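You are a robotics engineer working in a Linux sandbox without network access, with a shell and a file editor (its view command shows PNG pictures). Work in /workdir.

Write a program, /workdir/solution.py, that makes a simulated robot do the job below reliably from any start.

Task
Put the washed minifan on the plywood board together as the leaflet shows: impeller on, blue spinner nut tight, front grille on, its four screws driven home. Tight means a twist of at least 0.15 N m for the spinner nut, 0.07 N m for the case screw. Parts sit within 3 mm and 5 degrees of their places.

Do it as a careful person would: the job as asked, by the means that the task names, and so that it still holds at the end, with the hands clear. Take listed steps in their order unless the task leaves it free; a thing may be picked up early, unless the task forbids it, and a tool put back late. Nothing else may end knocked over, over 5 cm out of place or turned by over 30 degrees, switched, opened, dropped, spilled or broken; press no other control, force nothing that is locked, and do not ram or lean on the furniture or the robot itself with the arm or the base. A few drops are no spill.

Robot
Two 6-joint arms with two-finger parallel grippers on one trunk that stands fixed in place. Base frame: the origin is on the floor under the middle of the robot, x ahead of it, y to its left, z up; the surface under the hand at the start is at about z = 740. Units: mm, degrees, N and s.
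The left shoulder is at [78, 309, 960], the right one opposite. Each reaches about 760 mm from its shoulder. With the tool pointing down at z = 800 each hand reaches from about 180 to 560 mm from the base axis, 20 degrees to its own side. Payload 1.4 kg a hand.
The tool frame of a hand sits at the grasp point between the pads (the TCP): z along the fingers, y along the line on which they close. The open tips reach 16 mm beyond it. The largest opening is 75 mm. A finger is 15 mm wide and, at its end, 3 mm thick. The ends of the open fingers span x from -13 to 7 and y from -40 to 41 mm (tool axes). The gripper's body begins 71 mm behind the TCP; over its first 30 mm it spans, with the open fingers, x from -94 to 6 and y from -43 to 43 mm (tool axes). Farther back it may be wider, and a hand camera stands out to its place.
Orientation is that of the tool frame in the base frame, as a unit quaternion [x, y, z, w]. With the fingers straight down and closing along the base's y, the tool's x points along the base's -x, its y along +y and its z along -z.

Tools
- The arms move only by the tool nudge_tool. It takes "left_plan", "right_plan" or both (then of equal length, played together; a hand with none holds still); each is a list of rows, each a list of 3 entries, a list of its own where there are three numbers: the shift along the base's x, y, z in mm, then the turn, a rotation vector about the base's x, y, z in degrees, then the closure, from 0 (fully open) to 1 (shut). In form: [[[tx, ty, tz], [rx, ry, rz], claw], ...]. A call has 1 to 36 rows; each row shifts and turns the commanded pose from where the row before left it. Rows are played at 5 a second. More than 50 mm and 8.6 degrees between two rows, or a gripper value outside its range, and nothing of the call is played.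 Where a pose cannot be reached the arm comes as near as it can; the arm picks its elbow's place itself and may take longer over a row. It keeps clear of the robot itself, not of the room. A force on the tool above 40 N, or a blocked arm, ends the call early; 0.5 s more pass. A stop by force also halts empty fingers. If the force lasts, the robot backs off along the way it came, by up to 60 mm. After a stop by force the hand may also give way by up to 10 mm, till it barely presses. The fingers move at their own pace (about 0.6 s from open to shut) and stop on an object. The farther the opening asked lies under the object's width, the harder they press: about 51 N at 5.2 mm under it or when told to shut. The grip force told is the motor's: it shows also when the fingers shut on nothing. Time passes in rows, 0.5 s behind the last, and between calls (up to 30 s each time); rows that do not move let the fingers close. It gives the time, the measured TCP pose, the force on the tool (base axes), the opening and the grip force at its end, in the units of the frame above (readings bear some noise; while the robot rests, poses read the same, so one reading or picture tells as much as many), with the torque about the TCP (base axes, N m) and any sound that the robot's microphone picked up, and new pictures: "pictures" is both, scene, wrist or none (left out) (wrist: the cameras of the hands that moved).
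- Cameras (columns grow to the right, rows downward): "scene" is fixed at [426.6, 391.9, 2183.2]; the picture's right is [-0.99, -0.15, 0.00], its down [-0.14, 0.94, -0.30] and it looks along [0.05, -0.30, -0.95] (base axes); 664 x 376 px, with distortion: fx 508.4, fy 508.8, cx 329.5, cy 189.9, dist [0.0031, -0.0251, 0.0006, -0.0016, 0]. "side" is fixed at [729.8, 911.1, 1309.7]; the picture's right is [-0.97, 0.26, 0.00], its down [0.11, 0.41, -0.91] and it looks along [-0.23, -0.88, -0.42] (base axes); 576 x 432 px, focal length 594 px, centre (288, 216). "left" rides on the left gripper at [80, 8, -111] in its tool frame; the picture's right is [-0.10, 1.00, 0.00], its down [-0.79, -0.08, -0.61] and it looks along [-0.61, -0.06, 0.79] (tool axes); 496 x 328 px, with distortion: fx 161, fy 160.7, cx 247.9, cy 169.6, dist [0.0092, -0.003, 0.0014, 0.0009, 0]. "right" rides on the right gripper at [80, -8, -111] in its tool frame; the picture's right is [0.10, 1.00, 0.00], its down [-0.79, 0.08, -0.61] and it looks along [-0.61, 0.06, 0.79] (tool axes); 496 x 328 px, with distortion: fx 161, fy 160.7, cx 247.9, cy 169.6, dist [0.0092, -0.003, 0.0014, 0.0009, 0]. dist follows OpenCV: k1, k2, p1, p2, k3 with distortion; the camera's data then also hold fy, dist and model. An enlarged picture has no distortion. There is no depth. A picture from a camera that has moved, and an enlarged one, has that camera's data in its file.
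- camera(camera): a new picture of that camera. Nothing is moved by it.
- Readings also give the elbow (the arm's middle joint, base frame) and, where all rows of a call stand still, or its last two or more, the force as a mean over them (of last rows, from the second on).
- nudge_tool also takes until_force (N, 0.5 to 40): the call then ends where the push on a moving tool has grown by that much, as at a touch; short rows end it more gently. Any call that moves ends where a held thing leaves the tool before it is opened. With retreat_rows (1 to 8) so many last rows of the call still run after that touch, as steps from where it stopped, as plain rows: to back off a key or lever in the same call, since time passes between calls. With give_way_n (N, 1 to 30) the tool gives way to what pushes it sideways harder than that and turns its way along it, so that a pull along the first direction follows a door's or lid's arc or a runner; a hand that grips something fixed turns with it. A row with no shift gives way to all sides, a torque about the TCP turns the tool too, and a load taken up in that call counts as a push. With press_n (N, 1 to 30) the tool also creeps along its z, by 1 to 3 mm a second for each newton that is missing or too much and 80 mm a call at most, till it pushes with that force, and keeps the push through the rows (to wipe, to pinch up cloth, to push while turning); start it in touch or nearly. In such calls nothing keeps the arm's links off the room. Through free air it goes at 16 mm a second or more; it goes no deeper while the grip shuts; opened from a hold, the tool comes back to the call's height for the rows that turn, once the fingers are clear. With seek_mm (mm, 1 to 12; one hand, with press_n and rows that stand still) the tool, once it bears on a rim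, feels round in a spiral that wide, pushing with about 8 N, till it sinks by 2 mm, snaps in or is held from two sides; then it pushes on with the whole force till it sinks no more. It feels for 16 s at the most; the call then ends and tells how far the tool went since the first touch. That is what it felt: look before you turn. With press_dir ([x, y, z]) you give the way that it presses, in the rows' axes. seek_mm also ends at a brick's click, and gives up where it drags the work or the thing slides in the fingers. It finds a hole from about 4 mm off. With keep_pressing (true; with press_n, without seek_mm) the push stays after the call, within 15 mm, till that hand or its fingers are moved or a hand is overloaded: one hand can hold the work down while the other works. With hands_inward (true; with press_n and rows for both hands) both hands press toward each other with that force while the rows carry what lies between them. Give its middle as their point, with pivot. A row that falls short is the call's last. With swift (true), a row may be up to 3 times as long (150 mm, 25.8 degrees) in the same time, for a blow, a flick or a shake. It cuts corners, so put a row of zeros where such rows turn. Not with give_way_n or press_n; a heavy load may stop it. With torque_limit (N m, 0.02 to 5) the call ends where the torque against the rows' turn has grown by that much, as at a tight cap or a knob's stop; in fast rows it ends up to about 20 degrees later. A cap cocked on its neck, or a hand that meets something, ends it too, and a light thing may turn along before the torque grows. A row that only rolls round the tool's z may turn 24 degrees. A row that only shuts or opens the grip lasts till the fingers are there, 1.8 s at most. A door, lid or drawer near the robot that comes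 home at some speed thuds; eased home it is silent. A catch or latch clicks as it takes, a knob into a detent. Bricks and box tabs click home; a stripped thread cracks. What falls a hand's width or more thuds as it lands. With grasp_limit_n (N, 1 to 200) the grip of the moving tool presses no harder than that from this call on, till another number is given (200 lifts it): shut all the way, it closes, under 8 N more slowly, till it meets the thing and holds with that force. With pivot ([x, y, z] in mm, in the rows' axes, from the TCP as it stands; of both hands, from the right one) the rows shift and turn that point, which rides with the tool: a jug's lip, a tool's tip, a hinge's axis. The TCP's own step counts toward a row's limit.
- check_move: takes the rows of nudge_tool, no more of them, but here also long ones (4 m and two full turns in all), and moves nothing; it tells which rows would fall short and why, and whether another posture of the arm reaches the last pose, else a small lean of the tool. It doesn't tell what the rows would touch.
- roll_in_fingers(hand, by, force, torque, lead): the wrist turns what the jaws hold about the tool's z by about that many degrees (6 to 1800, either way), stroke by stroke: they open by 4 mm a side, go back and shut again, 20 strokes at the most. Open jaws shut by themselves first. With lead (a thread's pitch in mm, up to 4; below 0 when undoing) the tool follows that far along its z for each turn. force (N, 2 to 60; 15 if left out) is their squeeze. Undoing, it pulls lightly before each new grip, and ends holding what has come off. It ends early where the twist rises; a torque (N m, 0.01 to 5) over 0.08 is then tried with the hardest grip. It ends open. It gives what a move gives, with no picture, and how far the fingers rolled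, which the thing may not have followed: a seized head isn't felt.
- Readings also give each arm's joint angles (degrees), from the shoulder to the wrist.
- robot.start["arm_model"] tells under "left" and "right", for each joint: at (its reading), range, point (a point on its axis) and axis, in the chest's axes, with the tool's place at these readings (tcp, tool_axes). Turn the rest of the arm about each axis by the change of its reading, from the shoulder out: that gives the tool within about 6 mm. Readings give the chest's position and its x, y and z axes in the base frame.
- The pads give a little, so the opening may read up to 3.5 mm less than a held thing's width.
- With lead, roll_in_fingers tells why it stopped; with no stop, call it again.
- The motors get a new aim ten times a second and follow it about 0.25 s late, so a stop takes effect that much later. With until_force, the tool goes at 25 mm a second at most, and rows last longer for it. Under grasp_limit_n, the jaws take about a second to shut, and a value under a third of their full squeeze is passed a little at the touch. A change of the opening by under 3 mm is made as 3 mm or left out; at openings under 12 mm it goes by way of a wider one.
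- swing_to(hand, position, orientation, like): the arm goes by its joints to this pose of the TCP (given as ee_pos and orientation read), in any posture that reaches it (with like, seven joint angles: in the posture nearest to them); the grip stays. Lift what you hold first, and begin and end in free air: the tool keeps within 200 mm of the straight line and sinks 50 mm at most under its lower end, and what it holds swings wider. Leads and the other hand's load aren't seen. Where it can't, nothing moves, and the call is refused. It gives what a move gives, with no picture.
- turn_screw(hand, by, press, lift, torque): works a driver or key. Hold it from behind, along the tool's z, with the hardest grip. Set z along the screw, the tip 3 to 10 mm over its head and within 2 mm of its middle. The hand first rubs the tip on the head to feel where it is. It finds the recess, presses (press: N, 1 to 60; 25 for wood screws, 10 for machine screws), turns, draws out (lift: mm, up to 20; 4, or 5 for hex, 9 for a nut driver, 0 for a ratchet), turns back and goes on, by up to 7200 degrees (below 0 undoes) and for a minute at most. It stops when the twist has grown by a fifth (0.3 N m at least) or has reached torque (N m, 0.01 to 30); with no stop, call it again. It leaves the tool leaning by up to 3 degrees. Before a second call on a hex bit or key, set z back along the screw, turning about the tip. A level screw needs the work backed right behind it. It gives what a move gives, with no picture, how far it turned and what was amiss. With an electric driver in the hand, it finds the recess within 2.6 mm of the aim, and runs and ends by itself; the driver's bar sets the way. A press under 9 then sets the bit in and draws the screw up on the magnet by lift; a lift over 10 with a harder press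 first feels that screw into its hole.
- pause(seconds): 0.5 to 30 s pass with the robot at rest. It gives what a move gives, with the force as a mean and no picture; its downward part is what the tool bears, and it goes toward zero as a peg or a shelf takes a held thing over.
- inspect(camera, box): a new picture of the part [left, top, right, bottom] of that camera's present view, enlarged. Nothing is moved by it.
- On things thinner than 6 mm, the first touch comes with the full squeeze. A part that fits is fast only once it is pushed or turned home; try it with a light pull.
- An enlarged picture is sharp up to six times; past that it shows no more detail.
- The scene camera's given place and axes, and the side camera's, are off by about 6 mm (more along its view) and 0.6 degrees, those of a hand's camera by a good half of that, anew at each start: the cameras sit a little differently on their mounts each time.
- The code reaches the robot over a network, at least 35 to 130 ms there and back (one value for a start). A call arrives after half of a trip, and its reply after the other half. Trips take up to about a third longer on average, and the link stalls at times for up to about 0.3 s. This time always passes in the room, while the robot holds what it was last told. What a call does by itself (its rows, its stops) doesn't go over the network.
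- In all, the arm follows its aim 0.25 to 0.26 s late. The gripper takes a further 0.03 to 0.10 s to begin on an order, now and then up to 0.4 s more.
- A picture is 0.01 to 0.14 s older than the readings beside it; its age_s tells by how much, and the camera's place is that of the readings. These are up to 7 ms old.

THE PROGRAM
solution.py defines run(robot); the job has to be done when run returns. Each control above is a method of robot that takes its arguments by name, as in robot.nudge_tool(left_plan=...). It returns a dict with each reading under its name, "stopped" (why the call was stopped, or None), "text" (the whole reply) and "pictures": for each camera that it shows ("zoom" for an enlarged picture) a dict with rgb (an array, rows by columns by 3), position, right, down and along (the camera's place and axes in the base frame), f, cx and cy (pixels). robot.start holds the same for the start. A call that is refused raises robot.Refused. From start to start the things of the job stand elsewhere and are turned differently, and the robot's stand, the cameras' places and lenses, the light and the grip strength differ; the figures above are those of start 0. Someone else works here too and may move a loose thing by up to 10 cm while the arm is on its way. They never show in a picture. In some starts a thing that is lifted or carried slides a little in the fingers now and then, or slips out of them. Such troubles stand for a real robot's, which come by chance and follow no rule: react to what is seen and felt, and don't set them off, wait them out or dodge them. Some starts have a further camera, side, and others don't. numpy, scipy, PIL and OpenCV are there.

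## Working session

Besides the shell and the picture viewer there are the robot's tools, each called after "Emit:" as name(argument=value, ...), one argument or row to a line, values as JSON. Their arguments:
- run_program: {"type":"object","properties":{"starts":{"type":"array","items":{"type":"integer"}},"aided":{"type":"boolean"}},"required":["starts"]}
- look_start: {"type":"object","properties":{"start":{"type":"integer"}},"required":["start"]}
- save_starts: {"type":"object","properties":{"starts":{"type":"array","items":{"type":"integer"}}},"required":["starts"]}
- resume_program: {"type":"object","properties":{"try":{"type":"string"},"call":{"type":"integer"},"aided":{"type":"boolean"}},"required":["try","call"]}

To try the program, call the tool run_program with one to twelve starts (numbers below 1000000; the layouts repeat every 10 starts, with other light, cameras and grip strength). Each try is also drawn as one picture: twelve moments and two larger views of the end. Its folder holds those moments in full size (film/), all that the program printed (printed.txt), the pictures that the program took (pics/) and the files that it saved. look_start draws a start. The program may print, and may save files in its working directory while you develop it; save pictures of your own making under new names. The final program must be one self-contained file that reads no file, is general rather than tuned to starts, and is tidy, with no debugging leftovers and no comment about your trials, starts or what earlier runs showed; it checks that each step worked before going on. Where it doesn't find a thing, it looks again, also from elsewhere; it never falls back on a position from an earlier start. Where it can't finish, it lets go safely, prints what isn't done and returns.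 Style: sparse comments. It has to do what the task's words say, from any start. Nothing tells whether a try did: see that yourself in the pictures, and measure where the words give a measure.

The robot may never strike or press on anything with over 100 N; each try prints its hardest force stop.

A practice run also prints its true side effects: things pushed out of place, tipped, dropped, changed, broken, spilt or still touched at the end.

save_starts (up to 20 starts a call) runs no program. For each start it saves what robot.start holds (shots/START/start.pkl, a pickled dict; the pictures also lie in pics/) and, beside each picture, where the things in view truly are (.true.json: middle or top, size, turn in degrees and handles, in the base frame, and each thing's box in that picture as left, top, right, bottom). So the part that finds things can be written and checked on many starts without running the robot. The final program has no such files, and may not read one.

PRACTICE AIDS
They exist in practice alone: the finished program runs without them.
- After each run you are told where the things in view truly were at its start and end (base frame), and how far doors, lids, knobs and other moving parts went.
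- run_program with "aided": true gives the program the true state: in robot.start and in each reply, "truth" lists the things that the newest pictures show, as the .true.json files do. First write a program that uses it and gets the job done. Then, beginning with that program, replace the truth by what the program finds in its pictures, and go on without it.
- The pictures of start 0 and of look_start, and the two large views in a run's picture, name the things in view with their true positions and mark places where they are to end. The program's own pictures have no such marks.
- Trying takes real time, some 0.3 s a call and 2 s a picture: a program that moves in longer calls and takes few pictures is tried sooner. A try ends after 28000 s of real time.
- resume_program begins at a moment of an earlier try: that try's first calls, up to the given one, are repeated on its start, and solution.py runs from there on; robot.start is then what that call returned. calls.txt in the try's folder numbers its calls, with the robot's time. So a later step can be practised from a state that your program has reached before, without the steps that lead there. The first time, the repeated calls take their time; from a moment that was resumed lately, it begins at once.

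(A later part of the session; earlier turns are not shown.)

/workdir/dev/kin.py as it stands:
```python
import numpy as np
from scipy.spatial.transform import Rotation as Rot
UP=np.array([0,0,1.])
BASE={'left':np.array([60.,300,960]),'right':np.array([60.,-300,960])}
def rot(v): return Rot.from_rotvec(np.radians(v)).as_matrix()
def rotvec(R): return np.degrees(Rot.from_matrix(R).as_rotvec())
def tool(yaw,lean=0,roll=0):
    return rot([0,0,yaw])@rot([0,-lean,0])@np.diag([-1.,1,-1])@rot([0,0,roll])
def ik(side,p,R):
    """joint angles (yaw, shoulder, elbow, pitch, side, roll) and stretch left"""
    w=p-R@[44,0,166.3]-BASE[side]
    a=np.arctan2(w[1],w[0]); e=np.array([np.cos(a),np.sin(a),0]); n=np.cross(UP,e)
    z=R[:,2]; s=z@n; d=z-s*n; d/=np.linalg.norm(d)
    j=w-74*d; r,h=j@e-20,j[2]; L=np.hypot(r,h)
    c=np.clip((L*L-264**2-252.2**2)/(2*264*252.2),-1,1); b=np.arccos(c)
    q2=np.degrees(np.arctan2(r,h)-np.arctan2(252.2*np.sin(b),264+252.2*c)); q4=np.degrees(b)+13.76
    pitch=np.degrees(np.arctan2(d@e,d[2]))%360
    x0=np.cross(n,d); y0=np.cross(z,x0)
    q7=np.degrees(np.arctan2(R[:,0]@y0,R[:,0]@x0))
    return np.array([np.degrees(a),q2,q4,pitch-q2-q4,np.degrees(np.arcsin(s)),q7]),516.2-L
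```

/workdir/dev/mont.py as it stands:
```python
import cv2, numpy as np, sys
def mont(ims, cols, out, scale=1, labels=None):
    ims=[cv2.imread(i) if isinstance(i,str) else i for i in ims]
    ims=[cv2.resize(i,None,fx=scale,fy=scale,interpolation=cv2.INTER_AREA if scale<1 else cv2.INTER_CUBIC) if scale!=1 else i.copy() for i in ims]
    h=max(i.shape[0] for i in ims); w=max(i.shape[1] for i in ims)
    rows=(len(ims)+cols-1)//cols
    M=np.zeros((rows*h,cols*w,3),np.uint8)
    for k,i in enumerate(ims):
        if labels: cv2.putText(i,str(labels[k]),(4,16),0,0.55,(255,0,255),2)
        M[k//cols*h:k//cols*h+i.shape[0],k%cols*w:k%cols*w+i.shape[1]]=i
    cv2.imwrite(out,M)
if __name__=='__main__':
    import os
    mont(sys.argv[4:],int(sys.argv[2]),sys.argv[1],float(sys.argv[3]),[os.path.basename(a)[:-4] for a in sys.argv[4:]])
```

```bash
cd /workdir; cat > dev/lib0.py <<'E'
import cv2, pickle
np.set_printoptions(precision=1,suppress=True,linewidth=170)
LOG=[]
class Arm:
    def __init__(s,robot,side):
        s.r=robot; s.side=side; s.take(robot.start); s.cp,s.cR=s.p.copy(),s.R.copy(); s.claw=0 if s.gap>70 else 1
    def take(s,o):
        s.o=o; k=s.side
        s.p=np.array(o[k+'_ee_pos']); s.R=Rot.from_quat(o[k+'_orientation']).as_matrix(); s.gap=o[k+'_finger_gap']
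        s.F=np.array(o[k+'_ft_force']); s.M=np.array(o[k+'_moment'])
    def rep(s,tag=''):
        print(tag,s.side,'t',s.o['time'],'p',s.p,'err',s.p-s.cp,rotvec(s.R@s.cR.T),'F',s.F,'M',s.M.tolist(),'gap',s.gap,s.o[s.side+'_grasp_force'],s.o['stopped'] or '')
    def go(s,p=None,R=None,claw=None,step=30,turn=7,tag='',still=0,**kw):
        p=s.cp if p is None else np.array(p,float); R=s.cR if R is None else R
        if claw is not None: s.claw=claw
        d=p-s.cp; w=rotvec(R@s.cR.T)
        n=int(max(1,np.ceil(np.linalg.norm(d)/step),np.ceil(np.linalg.norm(w)/turn)))
        rows=[[(d/n).tolist(),(w/n).tolist(),s.claw]]*n+[[[0,0,0],[0,0,0],s.claw]]*still
        while rows:
            o=s.r.nudge_tool(**{s.side+'_plan':rows[:36]},**kw); rows=rows[36:]
            s.take(o)
            if o['stopped']: break
        s.cp,s.cR=p,R
        s.rep(tag)
        if o['stopped']: print(o['text']); s.cp,s.cR=s.p.copy(),s.R.copy()
        return o
    def snap(s,name,box=None,cam=None):
        o=s.r.camera(camera=cam or s.side) if box is None else s.r.inspect(camera=cam or s.side,box=box)
        pic=list(o['pictures'].values())[0]
        cv2.imwrite(name+'.png',pic['rgb'][...,::-1])
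        pickle.dump(dict(pic=pic,p=s.p,R=s.R,gap=s.gap,truth=o.get('truth'),q=s.o[s.side+'_joint angles']),open(name+'.pkl','wb'))
        return o
def truth(o):
    th={}
    for t in o.get('truth',[]): th.setdefault(t['name'],t)
    return th
def show(o):
    for t in o.get('truth',[]):
        if any(w in t['name'] for w in ['fan','grille','nut','screw','cage']): print('   ',t['name'],t['centre'],t['yaw'],t['tilt'])
E
cat > dev/mk.sh <<'E'
#!/bin/bash
cd /workdir; cat dev/kin.py dev/lib0.py "$1" > solution.py; python3 -m py_compile solution.py
E
chmod +x dev/mk.sh
cat > dev/e1.py <<'E'
def run(robot):
    A=Arm(robot,'right'); th=truth(robot.start)
    c=np.array(th['motor cage']['centre']); yaw=th['motor cage']['yaw']; Rb=rot([0,0,yaw])
    A.snap('f_open'); A.snap('f_open_z',[165,130,331,240])
    A.go(claw=1,still=3); A.snap('f_shut'); A.snap('f_shut_z',[206,130,290,186]); 
    A.go(claw=.6,still=3); A.snap('f_mid');A.snap('f_mid_z',[206,130,290,186]); 
    boss=c+Rb@[76,-84,0]; boss[2]=832
    R=tool(24,15)
    o=A.go(boss+[0,0,90],R,claw=.3,still=1); print(o['text'])
    A.snap('over'); A.snap('over_z',[165,110,331,220])
    A.go(boss+[0,0,40],R,still=1)
    A.snap('over2'); A.snap('over2_z',[165,110,331,220])
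    for dz in [-1,-1,-1,-1,1,1,1,1]: A.go(A.cp+[0,0,dz])
    for d in [-1,-1,-1,-1,1,1,1,1]: A.go(A.cp+[d,0,0])
    for d in [-1,-1,-1,-1,1,1,1,1]: A.go(A.cp+[0,d,0])
    print(robot.check_move(right_plan=[[[200,100,0],[0,0,0],0]])['text'])
E
dev/mk.sh dev/e1.py
```

```text
(no output)
```

Emit:
run_program(
  starts=[0],
  aided=true,
)

```text
start 0: the program ran to its end; ended at 26 s after 39 calls; force stops 0; side effects: none; picture: runs/003_start0/film.png
truly, at the start (base frame, mm): fan impeller middle [490.0, -245.0, 769.0], turned -139.0 degrees; front grille middle [790.0, 112.0, 773.0], turned -139.0 degrees; spinner nut middle [606.0, 134.0, 763.0], turned -139.0 degrees; case screw middle [386.0, -70.0, 773.0], turned -139.0 degrees; case screw middle [384.0, -138.0, 773.0], turned -139.0 degrees; case screw middle [352.0, -100.0, 773.0], turned -139.0 degrees; cross screwdriver middle [353.0, -263.0, 769.0], turned -49.0 degrees; motor cage middle [606.0, -58.0, 797.0], turned -139.0 degrees; fan board middle [600.0, -51.0, 780.0], turned -139.0 degrees; perfume box middle [140.0, -479.0, 758.0], turned -142.0 degrees; hair oil box middle [196.0, -543.0, 757.0], turned -137.0 degrees
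truly, at the end (base frame, mm): fan impeller middle [490.0, -245.0, 769.0], turned -139.0 degrees; front grille middle [790.0, 112.0, 773.0], turned -139.0 degrees; spinner nut middle [606.0, 134.0, 763.0], turned -139.0 degrees; case screw middle [386.0, -70.0, 773.0], turned -139.0 degrees; case screw middle [384.0, -138.0, 773.0], turned -139.0 degrees; case screw middle [352.0, -100.0, 773.0], turned -139.0 degrees; motor cage middle [606.0, -58.0, 797.0], turned -139.0 degrees; fan board middle [600.0, -51.0, 780.0], turned -139.0 degrees; cross screwdriver middle [353.0, -263.0, 769.0], turned -49.0 degrees; fan leaflet middle [780.0, -283.0, 873.0], turned -132.0 degrees
.1] F [-2.5 -1.4  0.4] M [0.01, 0.04, 0.0] gap 51.8 0.0 
 right t 13.3 p [494.7 -43.9 871.4] err [1.2 0.6 0.4] [ 0.1 -0.  -0.1] F [ 2.1 -0.1  1. ] M [0.01, 0.03, 0.02] gap 51.8 0.0 
 right t 14.0 p [493.9 -44.2 871.8] err [ 0.4  0.3 -0.2] [ 0.1  0.1 -0.1] F [2.2 2.  0.7] M [0.03, -0.01, -0.03] gap 51.8 0.1 
 right t 14.8 p [493.4 -43.7 871.8] err [ 0.9  0.8 -0.2] [ 0.1 -0.  -0. ] F [ 2.   0.3 -0.1] M [0.04, 0.02, 0.0] gap 51.8 0.1 
 right t 15.6 p [491.4 -45.1 871.5] err [-0.1 -0.6 -0.5] [-0.1  0.3 -0. ] F [ 2.8  1.3 -0.2] M [0.0, 0.0, 0.03] gap 51.8 0.1 
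 right t 16.3 p [489.3 -45.1 870.7] err [-1.2 -0.6 -1.3] [0.  0.3 0.1] F [ 3.3  2.  -0.2] M [-0.02, 0.04, 0.02] gap 51.8 0.1 
 right t 17.1 p [488.5 -44.9 871.8] err [-1.  -0.4 -0.2] [0.  0.3 0.1] F [2.3 1.3 0.1] M [0.01, 0.0, 0.03] gap 51.8 0.0 
 right t 17.8 p [490.1 -44.1 873.2] err [-0.4  0.4  1.2] [ 0.1 -0.   0.1] F [-4.9 -3.5 -0.8] M [0.04, -0.01, 0.0] gap 51.8 0.1 
 right t 18.6 p [491.2 -43.9 873.2] err [-0.3  0.6  1.2] [ 0.1 -0.  -0. ] F [-2.  -1.4 -1.1] M [0.02, 0.01, 0.01] gap 51.8 0.0 
 right t 19.3 p [492.4 -44.1 873.8] err [-0.1  0.4  1.8] [ 0.1 -0.  -0. ] F [-2.8 -0.8 -1.2] M [0.03, -0.04, 0.02] gap 51.8 0.1 
 right t 20.1 p [493.8 -43.9 873.5] err [0.3 0.6 1.5] [ 0.3 -0.1 -0.1] F [-1.8 -0.1 -0.6] M [-0.01, 0.01, 0.0] gap 51.8 0.2 
 right t 20.9 p [492.8 -45.  871.8] err [-0.7  0.5 -0.2] [ 0.1  0.2 -0.1] F [2.2 1.7 1.1] M [0.03, 0.0, 0.0] gap 51.8 0.0 
 right t 21.6 p [492.1 -46.7 871.7] err [-1.4 -0.2 -0.3] [-0.1  0.3 -0. ] F [2.5 1.4 0.9] M [0.0, 0.0, 0.01] gap 51.8 0.1 
 right t 22.4 p [492.1 -46.9 871.5] err [-1.4  0.6 -0.5] [-0.1  0.3 -0. ] F [ 2.9  1.3 -0.3] M [-0.02, 0.03, 0.02] gap 51.8 0.0 
 right t 23.1 p [492.7 -48.3 871.4] err [-0.8  0.2 -0.6] [-0.1  0.3 -0.1] F [1.4 0.7 0.1] M [0.01, 0.04, -0.02] gap 51.8 0.0 
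 right t 23.9 p [492.6 -48.  871.3] err [-0.9 -0.5 -0.7] [-0.1  0.3 -0.1] F [ 0.7 -0.3 -0.1] M [0.0, 0.02, -0.01] gap 51.8 0.0 
 right t 24.6 p [494.3 -46.2 872.7] err [0.8 0.3 0.7] [ 0.1 -0.  -0.1] F [-1.7 -1.  -0.6] M [0.03, 0.02, -0.04] gap 51.8 0.0 
 right t 25.5 p [494.3 -44.9 873.5] err [0.8 0.6 1.5] [ 0.1 -0.1 -0. ] F [3.  1.9 0.2] M [0.0, 0.06, -0.02] gap 51.8 0.1 
 right t 26.3 p [493.9 -44.9 873. ] err [ 0.4 -0.4  1. ] [ 0.1 -0.  -0. ] F [-2.3 -1.2 -0.3] M [0.01, 0.0, -0.01] gap 51.8 0.1 
right hand would fall short: row 1 (row 1: the arm can't take that pose from this posture; short by 196.0 mm and 0.0 degrees; no clear posture reaches the last pose from here)
```

```bash
cd /workdir/runs/003_start0; head -40 printed.txt; head -8 calls.txt | cut -c1-300; python3 ../../dev/mont.py ../../v/a.png 4 1 f_open.png f_open_z.png f_shut.png f_shut_z.png f_mid.png f_mid_z.png over.png over_z.png over2.png over2_z.png
```

```text
 right t 1.9 p [ 329.9 -216.7 1002.4] err [0.  0.  0.1] [ 0.   0.  -0.1] F [-0.5 -0.1  0.3] M [0.02, -0.04, -0.01] gap 0.0 36.4 
 right t 3.8 p [ 329.9 -216.7 1002.4] err [0.  0.  0.1] [ 0.   0.  -0.1] F [0.5 0.4 0.4] M [-0.01, 0.0, 0.0] gap 29.9 0.0 
 right t 6.5 p [494.4 -45.1 924.3] err [ 0.9 -0.6  2.3] [ 0.1  0.1 -0.1] F [-4.7 -3.  -1.4] M [0.04, 0.02, -0.02] gap 51.8 0.1 
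time: 6.5
left_ee_pos: [279.9, 431.5, 1000.5]
left_orientation: [-0.001, 1.0, 0.004, 0.0]
left_ft_force: [0.8, 0.8, -0.6]
left_moment: [-0.02, -0.01, 0.0]
left_finger_gap: 74.9
left_grasp_force: 0.1
left_joint angles: [-26.2, 4.9, 0.0, 94.8, 80.1, 90.5, -26.1]
left_elbow: [97.9, 319.0, 1223.1]
right_ee_pos: [494.4, -45.1, 924.3]
right_orientation: [-0.205, 0.97, 0.028, 0.127]
right_ft_force: [-4.7, -3.0, -1.4]
right_moment: [0.04, 0.02, -0.02]
right_finger_gap: 51.8
right_grasp_force: 0.1
right_joint angles: [30.4, 55.9, 0.0, 34.1, 75.0, 91.6, 6.4]
right_elbow: [266.0, -179.0, 1108.0]
right joints allow a turn about the tool's z of: [110.0, -120.0]
chest position: [0.0, 0.1, 959.9]
chest axes: [[1.0, 0.0, 0.0], [0.0, 1.0, 0.0], [0.0, 0.0, 1.0]]
 right t 7.8 p [493.2 -45.2 872.8] err [-0.3 -0.7  0.8] [-0.   0.2 -0.1] F [1.7 1.  0.5] M [0.05, 0.02, -0.02] gap 51.8 0.2 
 right t 8.7 p [493.5 -44.9 872.4] err [-0.  -0.4  1.4] [ 0.1  0.1 -0. ] F [-1.3 -0.2 -0.1] M [0.02, 0.0, 0.02] gap 51.8 0.1 
 right t 9.5 p [493.2 -44.6 870.5] err [-0.3 -0.1  0.5] [ 0.1  0.2 -0. ] F [1.6 1.  0.6] M [0.01, 0.01, 0.01] gap 51.8 0.1 
 right t 10.2 p [493.4 -44.5 870.1] err [-0.1 -0.   1.1] [ 0.1  0.2 -0. ] F [-1.6 -0.8 -0.4] M [-0.01, 0.02, 0.02] gap 51.8 0.1 
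 right t 11.0 p [493.  -45.1 868.2] err [-0.5 -0.6  0.2] [ 0.1  0.2 -0. ] F [ 1.8  1.5 -0.6] M [0.05, 0.0, -0.02] gap 51.8 0.1 
 right t 11.8 p [493.4 -44.7 868.6] err [-0.1 -0.2 -0.4] [ 0.1  0.1 -0. ] F [-1.5 -0.6 -0.5] M [0.04, -0.01, 0.04] gap 51.8 0.0 
 right t 12.5 p [495.  -43.6 871.4] err [1.5 0.9 1.4] [ 0.1 -0.  -0.1] F [-2.5 -1.4  0.4] M [0.01, 0.04, 0.0] gap 51.8 0.0 
 right t 13.3 p [494.7 -43.9 871.4] err [1.2 0.6 0.4] [ 0.1 -0.  -0.1] F [ 2.1 -0.1  1. ] M [0.01, 0.03, 0.02] gap 51.8 0.0 
 right t 14.0 p [493.9 -44.2 871.8] err [ 0.4  0.3 -0.2] [ 0.1  0.1 -0.1] F [2.2 2.  0.7] M [0.03, -0.01, -0.03] gap 51.8 0.1 
 right t 14.8 p [493.4 -43.7 871.8] err [ 0.9  0.8 -0.2] [ 0.1 -0.  -0. ] F [ 2.   0.3 -0.1] M [0.04, 0.02, 0.0] gap 51.8 0.1 
 right t 15.6 p [491.4 -45.1 871.5] err [-0.1 -0.6 -0.5] [-0.1  0.3 -0. ] F [ 2.8  1.3 -0.2] M [0.0, 0.0, 0.03] gap 51.8 0.1 
 right t 16.3 p [489.3 -45.1 870.7] err [-1.2 -0.6 -1.3] [0.  0.3 0.1] F [ 3.3  2.  -0.2] M [-0.02, 0.04, 0.02] gap 51.8 0.1 
 right t 17.1 p [488.5 -44.9 871.8] err [-1.  -0.4 -0.2] [0.  0.3 0.1] F [2.3 1.3 0.1] M [0.01, 0.0, 0.03] gap 51.8 0.0 
 right t 17.8 p [490.1 -44.1 873.2] err [-0.4  0.4  1.2] [ 0.1 -0.   0.1] F [-4.9 -3.5 -0.8] M [0.04, -0.01, 0.0] gap 51.8 0.1 
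 right t 18.6 p [491.2 -43.9 873.2] err [-0.3  0.6  1.2] [ 0.1 -0.  -0. ] F [-2.  -1.4 -1.1] M [0.02, 0.01, 0.01] gap 51.8 0.0 
 right t 19.3 p [492.4 -44.1 873.8] err [-0.1  0.4  1.8] [ 0.1 -0.  -0. ] F [-2.8 -0.8 -1.2] M [0.03, -0.04, 0.02] gap 51.8 0.1 
 right t 20.1 p [493.8 -43.9 873.5] err [0.3 0.6 1.5] [ 0.3 -0.1 -0.1] F [-1.8 -0.1 -0.6] M [-0.01, 0.01, 0.0] gap 51.8 0.2 
1 0.1 s camera
2 0.1 s inspect
3 1.9 s nudge_tool
4 2.0 s camera
5 2.0 s inspect
6 3.8 s nudge_tool
7 3.9 s camera
8 4.0 s inspect
```

View /workdir/v/a.png

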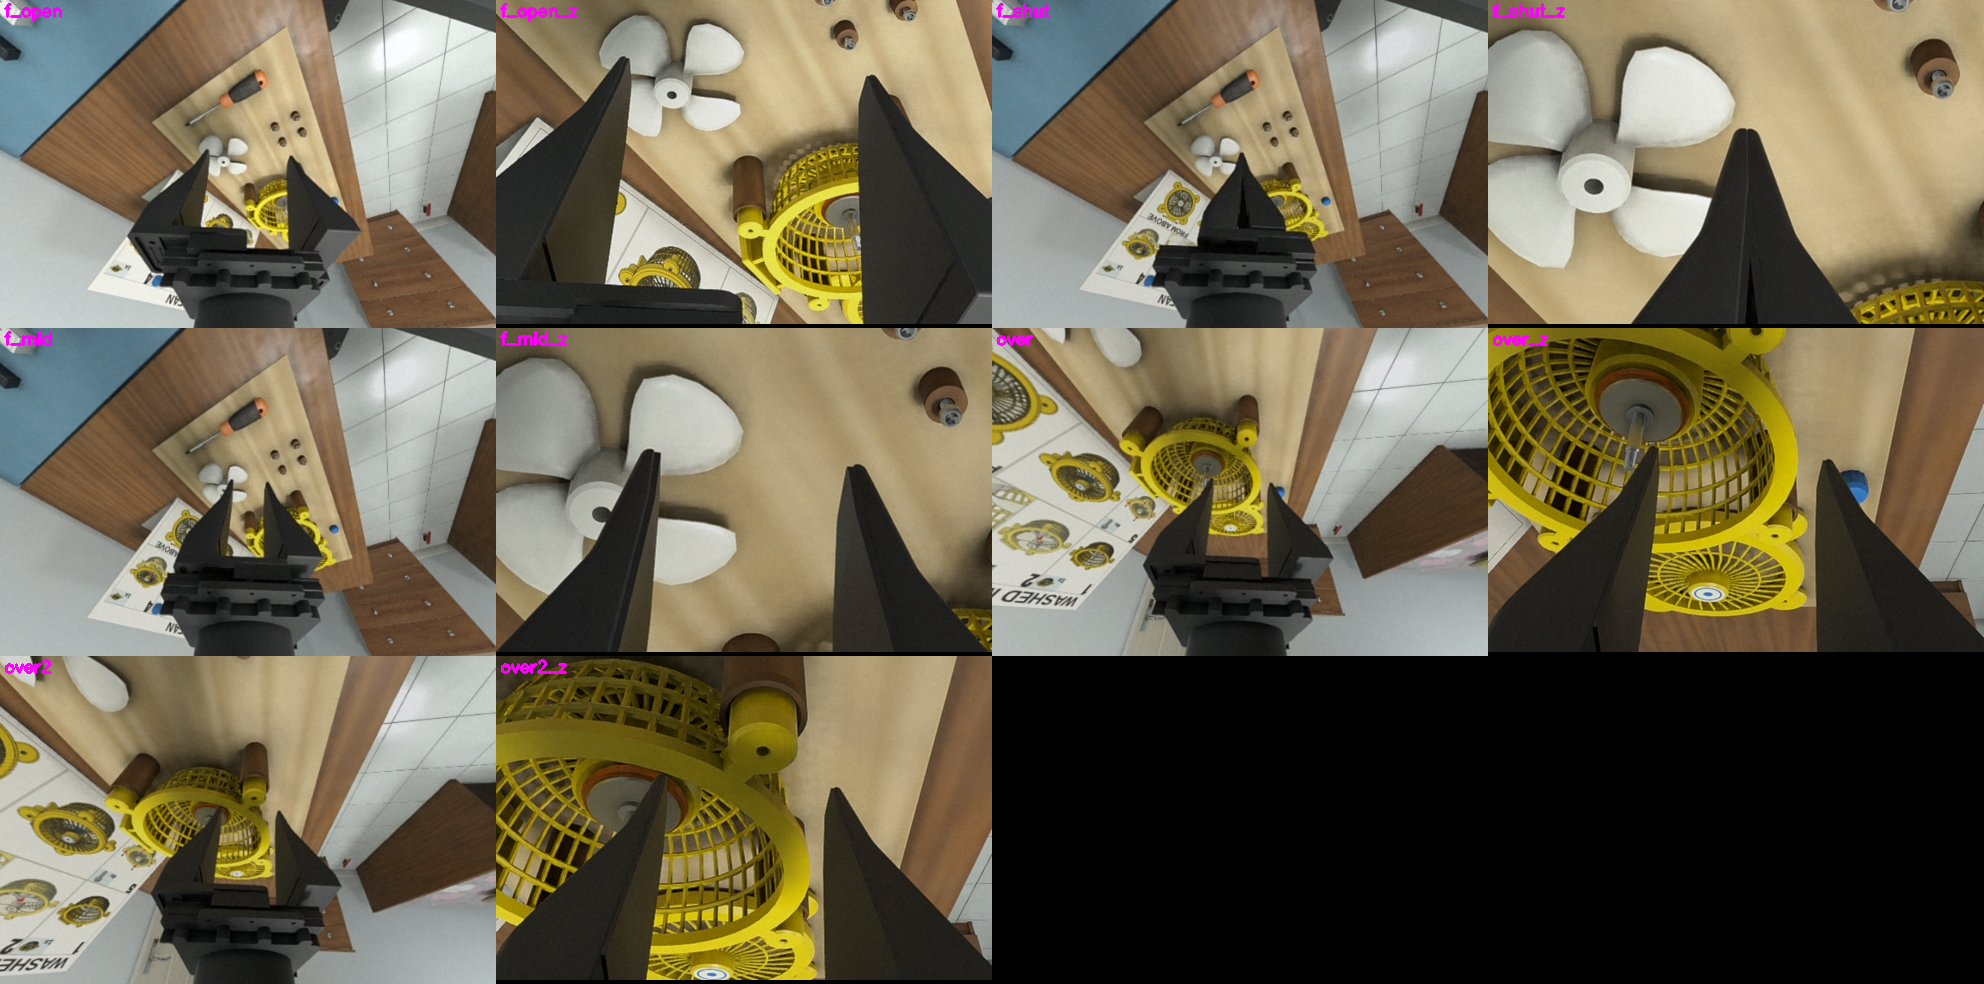

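View /workdir/runs/003_start0/film.png

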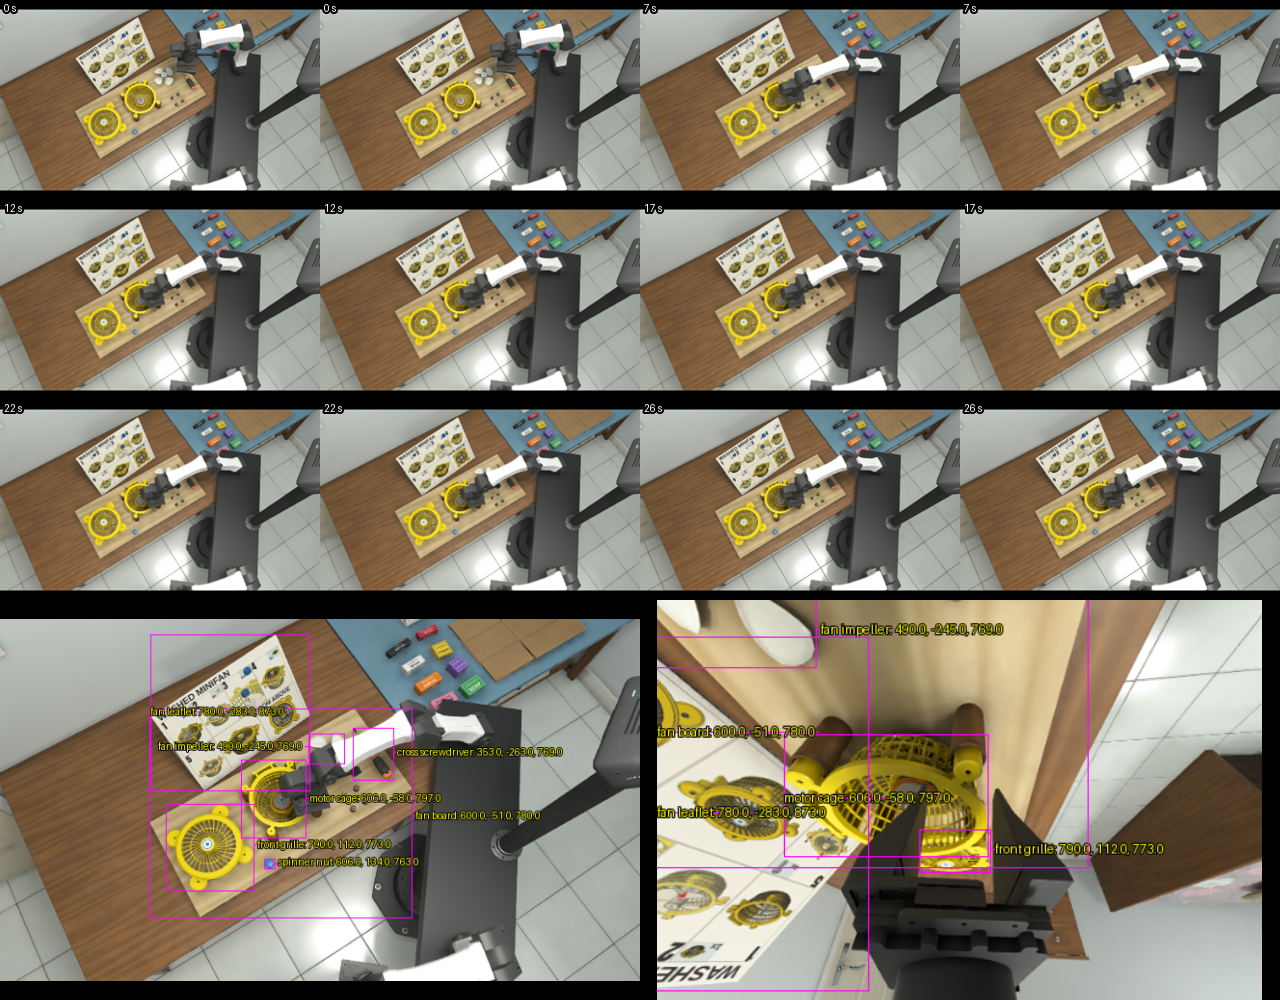

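```bash
cd /workdir; cat > dev/e2.py <<'E'
def run(robot):
    A=Arm(robot,'right'); A.claw=.3
    A.go(A.cp+[3,2,-34],still=1); A.snap('a'); A.snap('a_z',[165,110,331,220])
    A.go(claw=1,still=3); show(A.snap('b',cam='scene'))
    for i in range(6):
        A.go(A.cp+[0,0,5],still=2)
    show(A.snap('c',cam='scene')); A.snap('c_side',[130,170,330,320],cam='side')
    for i in range(3):
        A.go(A.cp+[0,0,-10],still=2)
    for i in range(6):
        A.go(A.cp+[-5,0,0],still=2)
    show(A.snap('d',cam='scene'))
E
dev/mk.sh dev/e2.py
```

```text
(no output)
```

Emit:
resume_program(
  try="003_start0",
  call=38,
  aided=true,
)

```text
start 0: the program ran to its end; ended at 47 s after 23 calls; force stops 0; side effects: wf cage is still touched; picture: runs/004_start0/film.png
truly, at the start (base frame, mm): fan impeller middle [490.0, -245.0, 769.0], turned -139.0 degrees; front grille middle [790.0, 112.0, 773.0], turned -139.0 degrees; spinner nut middle [606.0, 134.0, 763.0], turned -139.0 degrees; case screw middle [386.0, -70.0, 773.0], turned -139.0 degrees; case screw middle [384.0, -138.0, 773.0], turned -139.0 degrees; case screw middle [352.0, -100.0, 773.0], turned -139.0 degrees; cross screwdriver middle [353.0, -263.0, 769.0], turned -49.0 degrees; motor cage middle [606.0, -58.0, 797.0], turned -139.0 degrees; fan board middle [600.0, -51.0, 780.0], turned -139.0 degrees; perfume box middle [140.0, -479.0, 758.0], turned -142.0 degrees; hair oil box middle [196.0, -543.0, 757.0], turned -137.0 degrees
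truly, at the end (base frame, mm): fan impeller middle [490.0, -245.0, 769.0], turned -139.0 degrees; front grille middle [790.0, 112.0, 773.0], turned -139.0 degrees; spinner nut middle [606.0, 134.0, 763.0], turned -139.0 degrees; case screw middle [418.0, -108.0, 773.0], turned -139.0 degrees; case screw middle [386.0, -70.0, 773.0], turned -139.0 degrees; case screw middle [384.0, -138.0, 773.0], turned -139.0 degrees; case screw middle [352.0, -100.0, 773.0], turned -139.0 degrees; motor cage middle [606.0, -58.0, 797.0], turned -139.0 degrees; fan board middle [600.0, -51.0, 780.0], turned -139.0 degrees; cross screwdriver middle [354.0, -263.0, 769.0], turned -49.0 degrees; fan leaflet middle [780.0, -283.0, 873.0], turned -132.0 degrees
0.4 -0.9] F [-3.6 -0.9 -2. ] M [0.02, -0.09, -0.13] gap 22.3 50.8 
 right t 35.2 p [495.9 -43.  860.6] err [-0.9 -0.1 -3.5] [ 0.   0.4 -0.7] F [ 1.3  0.9 -1.9] M [-0.02, -0.1, -0.16] gap 22.3 51.4 
 right t 36.4 p [496.2 -42.2 866.3] err [-0.6  0.7 -2.8] [ 0.   0.3 -0.6] F [-1.4 -1.1 -3.5] M [0.08, 0.06, -0.12] gap 22.3 51.1 
    fan impeller [490.0, -245.0, 769.0] -139.0 0
    front grille [790.0, 111.0, 773.0] -139.0 0
    spinner nut [606.0, 134.0, 763.0] -139.0 0
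    case screw [386.0, -70.0, 773.0] -139.0 0
    case screw [384.0, -138.0, 773.0] -139.0 0
    case screw [352.0, -100.0, 773.0] -139.0 0
    motor cage [605.0, -58.0, 803.0] -139.0 3
    fan board [600.0, -51.0, 780.0] -139.0 0
    cross screwdriver [353.0, -263.0, 769.0] -49.0 0
    fan leaflet [780.0, -283.0, 873.0] -132.0 0
 right t 37.6 p [495.1 -42.4 857.4] err [-1.7  0.5 -1.7] [-0.1  0.4 -0.8] F [ 0.2  1.2 -1.2] M [0.03, -0.07, -0.15] gap 22.3 51.2 
 right t 38.9 p [494.5 -42.4 853.6] err [-2.3  0.5  4.5] [ 0.1  0.1 -0.8] F [-5.  -1.9  7.2] M [-0.04, -0.16, -0.21] gap 22.3 51.3 
 right t 40.1 p [494.5 -42.9 851.7] err [-2.3  0.  12.6] [ 0.1 -0.1 -0.9] F [-2.4  0.1 20.3] M [-0.02, 0.02, -0.22] gap 22.3 51.2 
 right t 41.2 p [493.2 -41.6 851.9] err [ 1.4  1.3 12.8] [ 0.6 -0.8 -0.6] F [-1.2  0.  19. ] M [0.05, 0.05, -0.13] gap 22.3 51.1 
 right t 42.4 p [491.9 -40.7 851.7] err [ 5.1  2.2 12.6] [ 0.9 -1.7 -0.7] F [-0.2 -2.2 18.7] M [0.08, 0.14, -0.17] gap 22.3 51.4 
 right t 43.5 p [491.2 -40.2 851.8] err [ 9.4  2.7 12.7] [ 1.1 -2.8 -0.7] F [ 0.8 -2.5 18. ] M [0.16, 0.12, -0.11] gap 22.3 50.8 
 right t 44.8 p [490.8 -40.  851.6] err [14.   2.9 12.5] [ 0.9 -3.5 -0.9] F [ 1.3 -2.1 18.4] M [0.16, 0.09, -0.15] gap 22.3 50.4 
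 right t 45.9 p [490.3 -39.9 851.6] err [18.5  3.  12.5] [ 1.  -4.5 -1. ] F [ 1.5 -1.6 16.3] M [0.19, 0.08, -0.17] gap 22.3 50.8 
 right t 47.1 p [489.2 -39.7 851.5] err [22.4  3.2 12.4] [ 0.9 -5.6 -1.1] F [ 4.1 -1.5 14.6] M [0.2, 0.07, -0.15] gap 22.3 51.2 
    fan impeller [490.0, -245.0, 769.0] -139.0 0
    front grille [790.0, 112.0, 773.0] -139.0 0
    spinner nut [606.0, 134.0, 763.0] -139.0 0
    case screw [418.0, -108.0, 773.0] -139.0 0
    case screw [386.0, -70.0, 773.0] -139.0 0
    case screw [384.0, -138.0, 773.0] -139.0 0
    case screw [352.0, -100.0, 773.0] -139.0 0
    motor cage [606.0, -58.0, 797.0] -139.0 0
    fan board [600.0, -51.0, 780.0] -139.0 0
    cross screwdriver [354.0, -263.0, 769.0] -49.0 0
    fan leaflet [780.0, -283.0, 873.0] -132.0 0
```

```bash
cd /workdir/runs/004_start0; grep -v '^    ' printed.txt | head -12;  python3 ../../dev/mont.py ../../v/a.png 3 1 a.png a_z.png c_side.png
```

```text
 right t 27.4 p [495.8 -45.5 852.4] err [-1.  -2.6 13.3] [-0.9 -0.4 -0.4] F [-2.2  1.  19.7] M [-0.47, -0.18, -0.06] gap 51.8 0.1 
 right t 29.3 p [495.3 -42.7 851.5] err [-1.5  0.2 12.4] [-0.3  0.1 -0.8] F [-4.7 -0.7 16.7] M [-0.16, -0.21, -0.25] gap 22.3 51.2 
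 right t 30.6 p [495.6 -42.4 852.3] err [-1.2  0.5  8.2] [-0.3  0.3 -0.9] F [-5.2 -1.9 11.7] M [-0.18, -0.26, -0.22] gap 22.3 51.2 
 right t 31.7 p [495.8 -42.4 853.5] err [-1.   0.5  4.4] [-0.3  0.3 -0.9] F [-4.8 -0.6  6. ] M [-0.15, -0.32, -0.14] gap 22.3 50.7 
 right t 32.9 p [495.7 -42.2 854.5] err [-1.1  0.7  0.4] [-0.3  0.3 -0.9] F [-4.9 -2.3  0. ] M [-0.08, -0.24, -0.15] gap 22.3 50.7 
 right t 34.0 p [496.  -42.6 857.4] err [-0.8  0.3 -1.7] [-0.3  0.4 -0.9] F [-3.6 -0.9 -2. ] M [0.02, -0.09, -0.13] gap 22.3 50.8 
 right t 35.2 p [495.9 -43.  860.6] err [-0.9 -0.1 -3.5] [ 0.   0.4 -0.7] F [ 1.3  0.9 -1.9] M [-0.02, -0.1, -0.16] gap 22.3 51.4 
 right t 36.4 p [496.2 -42.2 866.3] err [-0.6  0.7 -2.8] [ 0.   0.3 -0.6] F [-1.4 -1.1 -3.5] M [0.08, 0.06, -0.12] gap 22.3 51.1 
 right t 37.6 p [495.1 -42.4 857.4] err [-1.7  0.5 -1.7] [-0.1  0.4 -0.8] F [ 0.2  1.2 -1.2] M [0.03, -0.07, -0.15] gap 22.3 51.2 
 right t 38.9 p [494.5 -42.4 853.6] err [-2.3  0.5  4.5] [ 0.1  0.1 -0.8] F [-5.  -1.9  7.2] M [-0.04, -0.16, -0.21] gap 22.3 51.3 
 right t 40.1 p [494.5 -42.9 851.7] err [-2.3  0.  12.6] [ 0.1 -0.1 -0.9] F [-2.4  0.1 20.3] M [-0.02, 0.02, -0.22] gap 22.3 51.2 
 right t 41.2 p [493.2 -41.6 851.9] err [ 1.4  1.3 12.8] [ 0.6 -0.8 -0.6] F [-1.2  0.  19. ] M [0.05, 0.05, -0.13] gap 22.3 51.1 
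```

View /workdir/v/a.png

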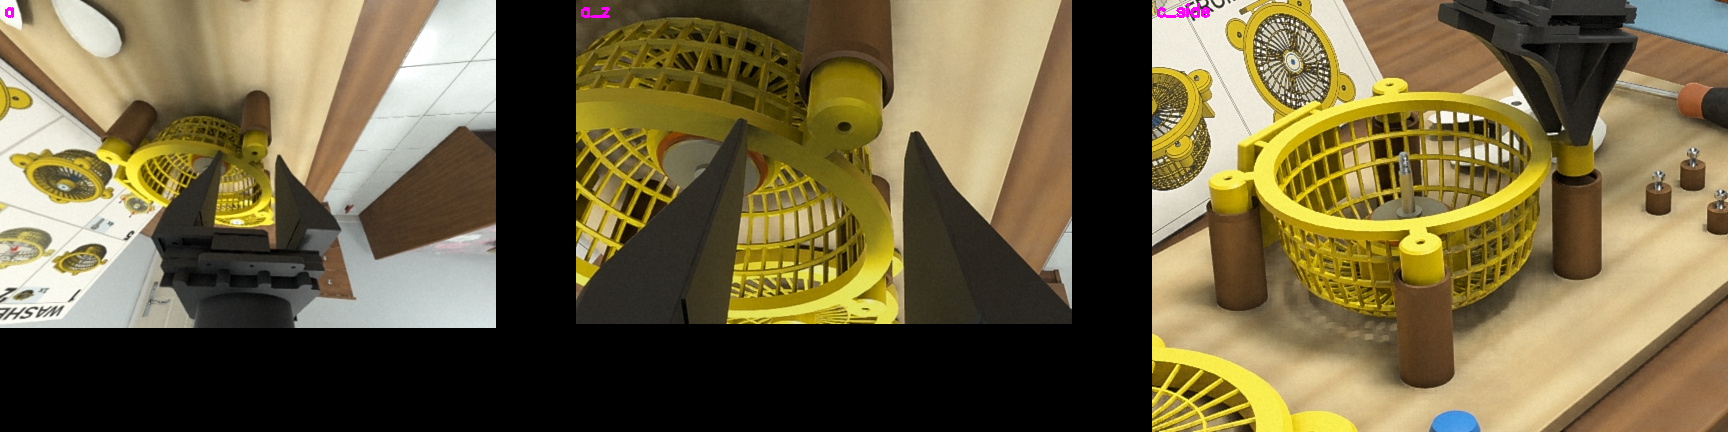

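```bash
cd /workdir; cat > dev/e3.py <<'E'
def run(robot):
    A=Arm(robot,'right'); th=truth(robot.start)
    c=np.array(th['motor cage']['centre']); yaw=th['motor cage']['yaw']; Rb=rot([0,0,yaw])
    boss=c+Rb@[76,-84,0]; boss[2]=800
    R=tool(20,40)
    back=-R[:,2]
    A.go(boss+back*110+[0,0,20],R,claw=.3,still=1)
    A.go(boss+back*50,R,still=1);A.snap('a')
    A.go(boss+back*10,R,still=1);A.snap('a2');A.snap('a3',[230,170,430,320],cam='side')
    A.go(claw=1,still=3)
    for i in range(9):
        A.go(A.cp+[-9,-3,0],still=1)
        if i%3==2: t=truth(A.snap('d',cam='scene')); print([ (t[n]['centre'],t[n]['yaw']) for n in ['fan board','front grille','spinner nut'] if n in t])
E
dev/mk.sh dev/e3.py
```

```text
(no output)
```

Emit:
run_program(
  starts=[0],
  aided=true,
)

```text
start 0: the program ran to its end; ended at 15 s after 19 calls; force stops 0; side effects: wf board is still touched; picture: runs/005_start0/film.png
truly, at the start (base frame, mm): fan impeller middle [490.0, -245.0, 769.0], turned -139.0 degrees; front grille middle [790.0, 112.0, 773.0], turned -139.0 degrees; spinner nut middle [606.0, 134.0, 763.0], turned -139.0 degrees; case screw middle [386.0, -70.0, 773.0], turned -139.0 degrees; case screw middle [384.0, -138.0, 773.0], turned -139.0 degrees; case screw middle [352.0, -100.0, 773.0], turned -139.0 degrees; cross screwdriver middle [353.0, -263.0, 769.0], turned -49.0 degrees; motor cage middle [606.0, -58.0, 797.0], turned -139.0 degrees; fan board middle [600.0, -51.0, 780.0], turned -139.0 degrees; perfume box middle [140.0, -479.0, 758.0], turned -142.0 degrees; hair oil box middle [196.0, -543.0, 757.0], turned -137.0 degrees
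truly, at the end (base frame, mm): fan impeller middle [413.0, -267.0, 769.0], turned -139.0 degrees; front grille middle [715.0, 88.0, 773.0], turned -140.0 degrees; spinner nut middle [531.0, 112.0, 763.0], turned -140.0 degrees; case screw middle [342.0, -130.0, 773.0], turned -140.0 degrees; case screw middle [309.0, -92.0, 773.0], turned -140.0 degrees; case screw middle [308.0, -159.0, 773.0], turned -140.0 degrees; case screw middle [275.0, -121.0, 773.0], turned -140.0 degrees; fan board middle [524.0, -74.0, 780.0], turned -140.0 degrees; motor cage middle [530.0, -80.0, 797.0], turned -140.0 degrees; cross screwdriver middle [276.0, -284.0, 769.0], turned -50.0 degrees; fan leaflet middle [780.0, -283.0, 873.0], turned -132.0 degrees
 right t 2.2 p [425.9 -67.3 903.1] err [-1.2  1.3 -1.2] [ 0.2 -0.1 -0.3] F [0.1 0.6 0.8] M [0.03, -0.02, -0.01] gap 52.9 0.0 
 right t 3.5 p [462.5 -55.  836.6] err [-0.8  0.5 -1.7] [-0.1  0.1 -0.3] F [-1.8 -0.9  0.3] M [0.0, 0.05, 0.01] gap 52.9 0.1 
 right t 4.8 p [484.9 -47.5 806. ] err [-2.6 -0.8 -1.7] [-0.6  0.6 -0.4] F [-5.5 -2.5  2.3] M [0.01, -0.21, -0.13] gap 52.9 0.1 
 right t 6.5 p [484.4 -44.1 805. ] err [-3.1  2.6 -2.7] [0.5 1.5 0.2] F [-2.3 -3.6  0.7] M [0.5, 0.29, 0.17] gap 32.0 50.9 
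 right t 7.5 p [483.1 -43.6 806. ] err [ 4.6  6.1 -1.7] [ 1.7 -0.2  0.8] F [10.5  2.2 -1.7] M [0.46, 0.69, 0.4] gap 32.0 50.4 
 right t 8.4 p [474.2 -44.9 806.4] err [ 4.7  7.8 -1.3] [ 2.2 -0.4  0.8] F [12.1  3.  -3.5] M [0.68, 0.68, 0.45] gap 31.7 49.8 
 right t 9.4 p [464.3 -48.3 806.3] err [ 3.8  7.4 -1.4] [ 2.4 -0.3  0.6] F [ 8.7  3.2 -3.3] M [0.42, 0.44, 0.25] gap 31.7 48.9 
[([581.0, -56.0, 780.0], -140.0), ([772.0, 106.0, 773.0], -140.0), ([588.0, 129.0, 763.0], -140.0)]
 right t 10.5 p [454.3 -51.  806.2] err [ 2.8  7.7 -1.5] [ 2.5 -0.1  0.6] F [10.7  3.2 -4.8] M [0.43, 0.5, 0.24] gap 31.7 49.3 
 right t 11.4 p [445.3 -53.5 806.1] err [ 2.8  8.2 -1.6] [2.5 0.1 0.4] F [ 9.9  1.4 -1. ] M [0.71, 0.52, 0.28] gap 31.7 48.5 
 right t 12.4 p [435.8 -56.6 806.2] err [ 2.3  8.1 -1.5] [2.5 0.3 0.3] F [ 9.6  4.6 -4. ] M [0.47, 0.48, 0.17] gap 31.7 48.6 
[([552.0, -64.0, 780.0], -140.0), ([743.0, 97.0, 773.0], -140.0), ([560.0, 121.0, 763.0], -140.0)]
 right t 13.4 p [426.2 -59.7 806.1] err [ 1.7  8.  -1.6] [2.5 0.3 0.3] F [ 8.4  3.5 -5.5] M [0.51, 0.31, 0.07] gap 31.7 48.3 
 right t 14.4 p [416.6 -63.2 806.1] err [ 1.1  7.5 -1.6] [2.6 0.5 0.3] F [ 8.1  4.  -3.6] M [0.41, 0.44, 0.2] gap 31.7 48.5 
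 right t 15.4 p [407.1 -66.2 806.3] err [ 0.6  7.5 -1.4] [2.5 0.6 0.2] F [ 8.7  3.8 -5. ] M [0.48, 0.44, 0.17] gap 31.7 48.6 
[([524.0, -74.0, 780.0], -140.0), ([715.0, 88.0, 773.0], -140.0), ([531.0, 112.0, 763.0], -140.0)]
```

```bash
cd /workdir; cat >> dev/lib0.py <<'E'
def campose(s):
    y=8 if s.side=='left' else -8
    k=1 if s.side=='right' else -1
    along=np.array([-0.61,0.06*k,0.79]); right=np.array([.10*k,1,0]); along/=np.linalg.norm(along); right-=along*(right@along); right/=np.linalg.norm(right)
    return s.p+s.R@[80,y,-111], s.R@np.column_stack([right,np.cross(along,right),along])
def zoom(s,name,P,r):
    c,R=campose(s); d=R.T@(np.array(P)-c); u=247.9+161*d[0]/d[2]; v=169.6+161*d[1]/d[2]
    h=max(27.5,161*r/d[2]); h=min(h,160); w=h*496/328
    u=np.clip(u,w,496-w); v=np.clip(v,h,328-h)
    return s.snap(name,[int(u-w),int(v-h),int(u+w),int(v+h)])
def view(s,P,dist,lean=0,dyaw=0,ang=18,roll=0):
    P=np.array(P,float); b=P-BASE[s.side]; yaw=np.degrees(np.arctan2(b[1],b[0]))+dyaw
    R=tool(yaw,lean,roll); a=np.radians(ang)
    p=P-R@(np.array([80,0,-111])+dist*np.array([-np.sin(a),0,np.cos(a)]))
    q,m=ik(s.side,p,R)
    if m<3 or abs(q[3])>87 or abs(q[5])>116: print('unreachable',p,q,m); return False
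    if s.cp[2]<900 and np.linalg.norm((p-s.cp)[:2])>60: s.go([s.cp[0],s.cp[1],900],tag='up')
    s.go(p,R,still=1,tag='view'); return True
E
cat > dev/e4.py <<'E'
def run(robot):
    L=Arm(robot,'left'); A=Arm(robot,'right'); th=truth(robot.start)
    Rb=rot([0,0,-76]); c=np.array([539,78,841.])
    k=0
    for arm in [L,A]:
        home=(arm.cp.copy(),arm.cR.copy())
        for dist,lean,dyaw,ang in [(260,0,0,15),(260,20,0,15),(260,20,45,15),(260,20,-45,15),(260,40,0,12),(260,40,50,12),(260,40,-50,12),(300,10,80,15),(300,10,-80,15),(200,20,0,15),(330,15,0,15),(230,30,25,12),(230,30,-25,12)]:
            if view(arm,c,dist,lean,dyaw,ang):
                zoom(arm,f'cage{k:02d}',c,135); k+=1
        if arm is L:
            g=np.array(th['front grille']['centre'])*[1,1,0]+[0,0,775]
            for j,(dist,lean,dyaw,ang) in enumerate([(280,-10,0,12),(280,20,0,15),(280,40,0,15),(280,20,70,15),(280,20,-70,15)]):
                if view(arm,g,dist,lean,dyaw,ang): zoom(arm,f'grille{j}',g,150)
            g=np.array(th['spinner nut']['centre'])
            for j,(dist,lean,dyaw,ang) in enumerate([(190,0,0,15),(190,25,0,20)]):
                if view(arm,g,dist,lean,dyaw,ang): zoom(arm,f'nut{j}',g,35)
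        else:
            g=np.array(th['fan impeller']['centre'])
            for j,(dist,lean,dyaw,ang) in enumerate([(240,25,0,12),(220,40,0,15)]):
                if view(arm,g,dist,lean,dyaw,ang): zoom(arm,f'imp{j}',g,85)
            g=c+Rb@[197,-101,-65]
            for j,(dist,lean,dyaw,ang) in enumerate([(190,-5,0,12),(190,25,0,20),(190,20,50,20)]):
                if view(arm,g,dist,lean,dyaw,ang): zoom(arm,f'screw{j}',g,60)
            g=np.array(th['cross screwdriver']['centre'])
            for j,(dist,lean,dyaw,ang) in enumerate([(230,20,0,12),(230,20,60,12)]):
                if view(arm,g,dist,lean,dyaw,ang): zoom(arm,f'driver{j}',g,110)
        arm.go(arm.cp*[1,1,0]+[0,0,950]); arm.go(*home)
E
dev/mk.sh dev/e4.py
```

```text
(no output)
```

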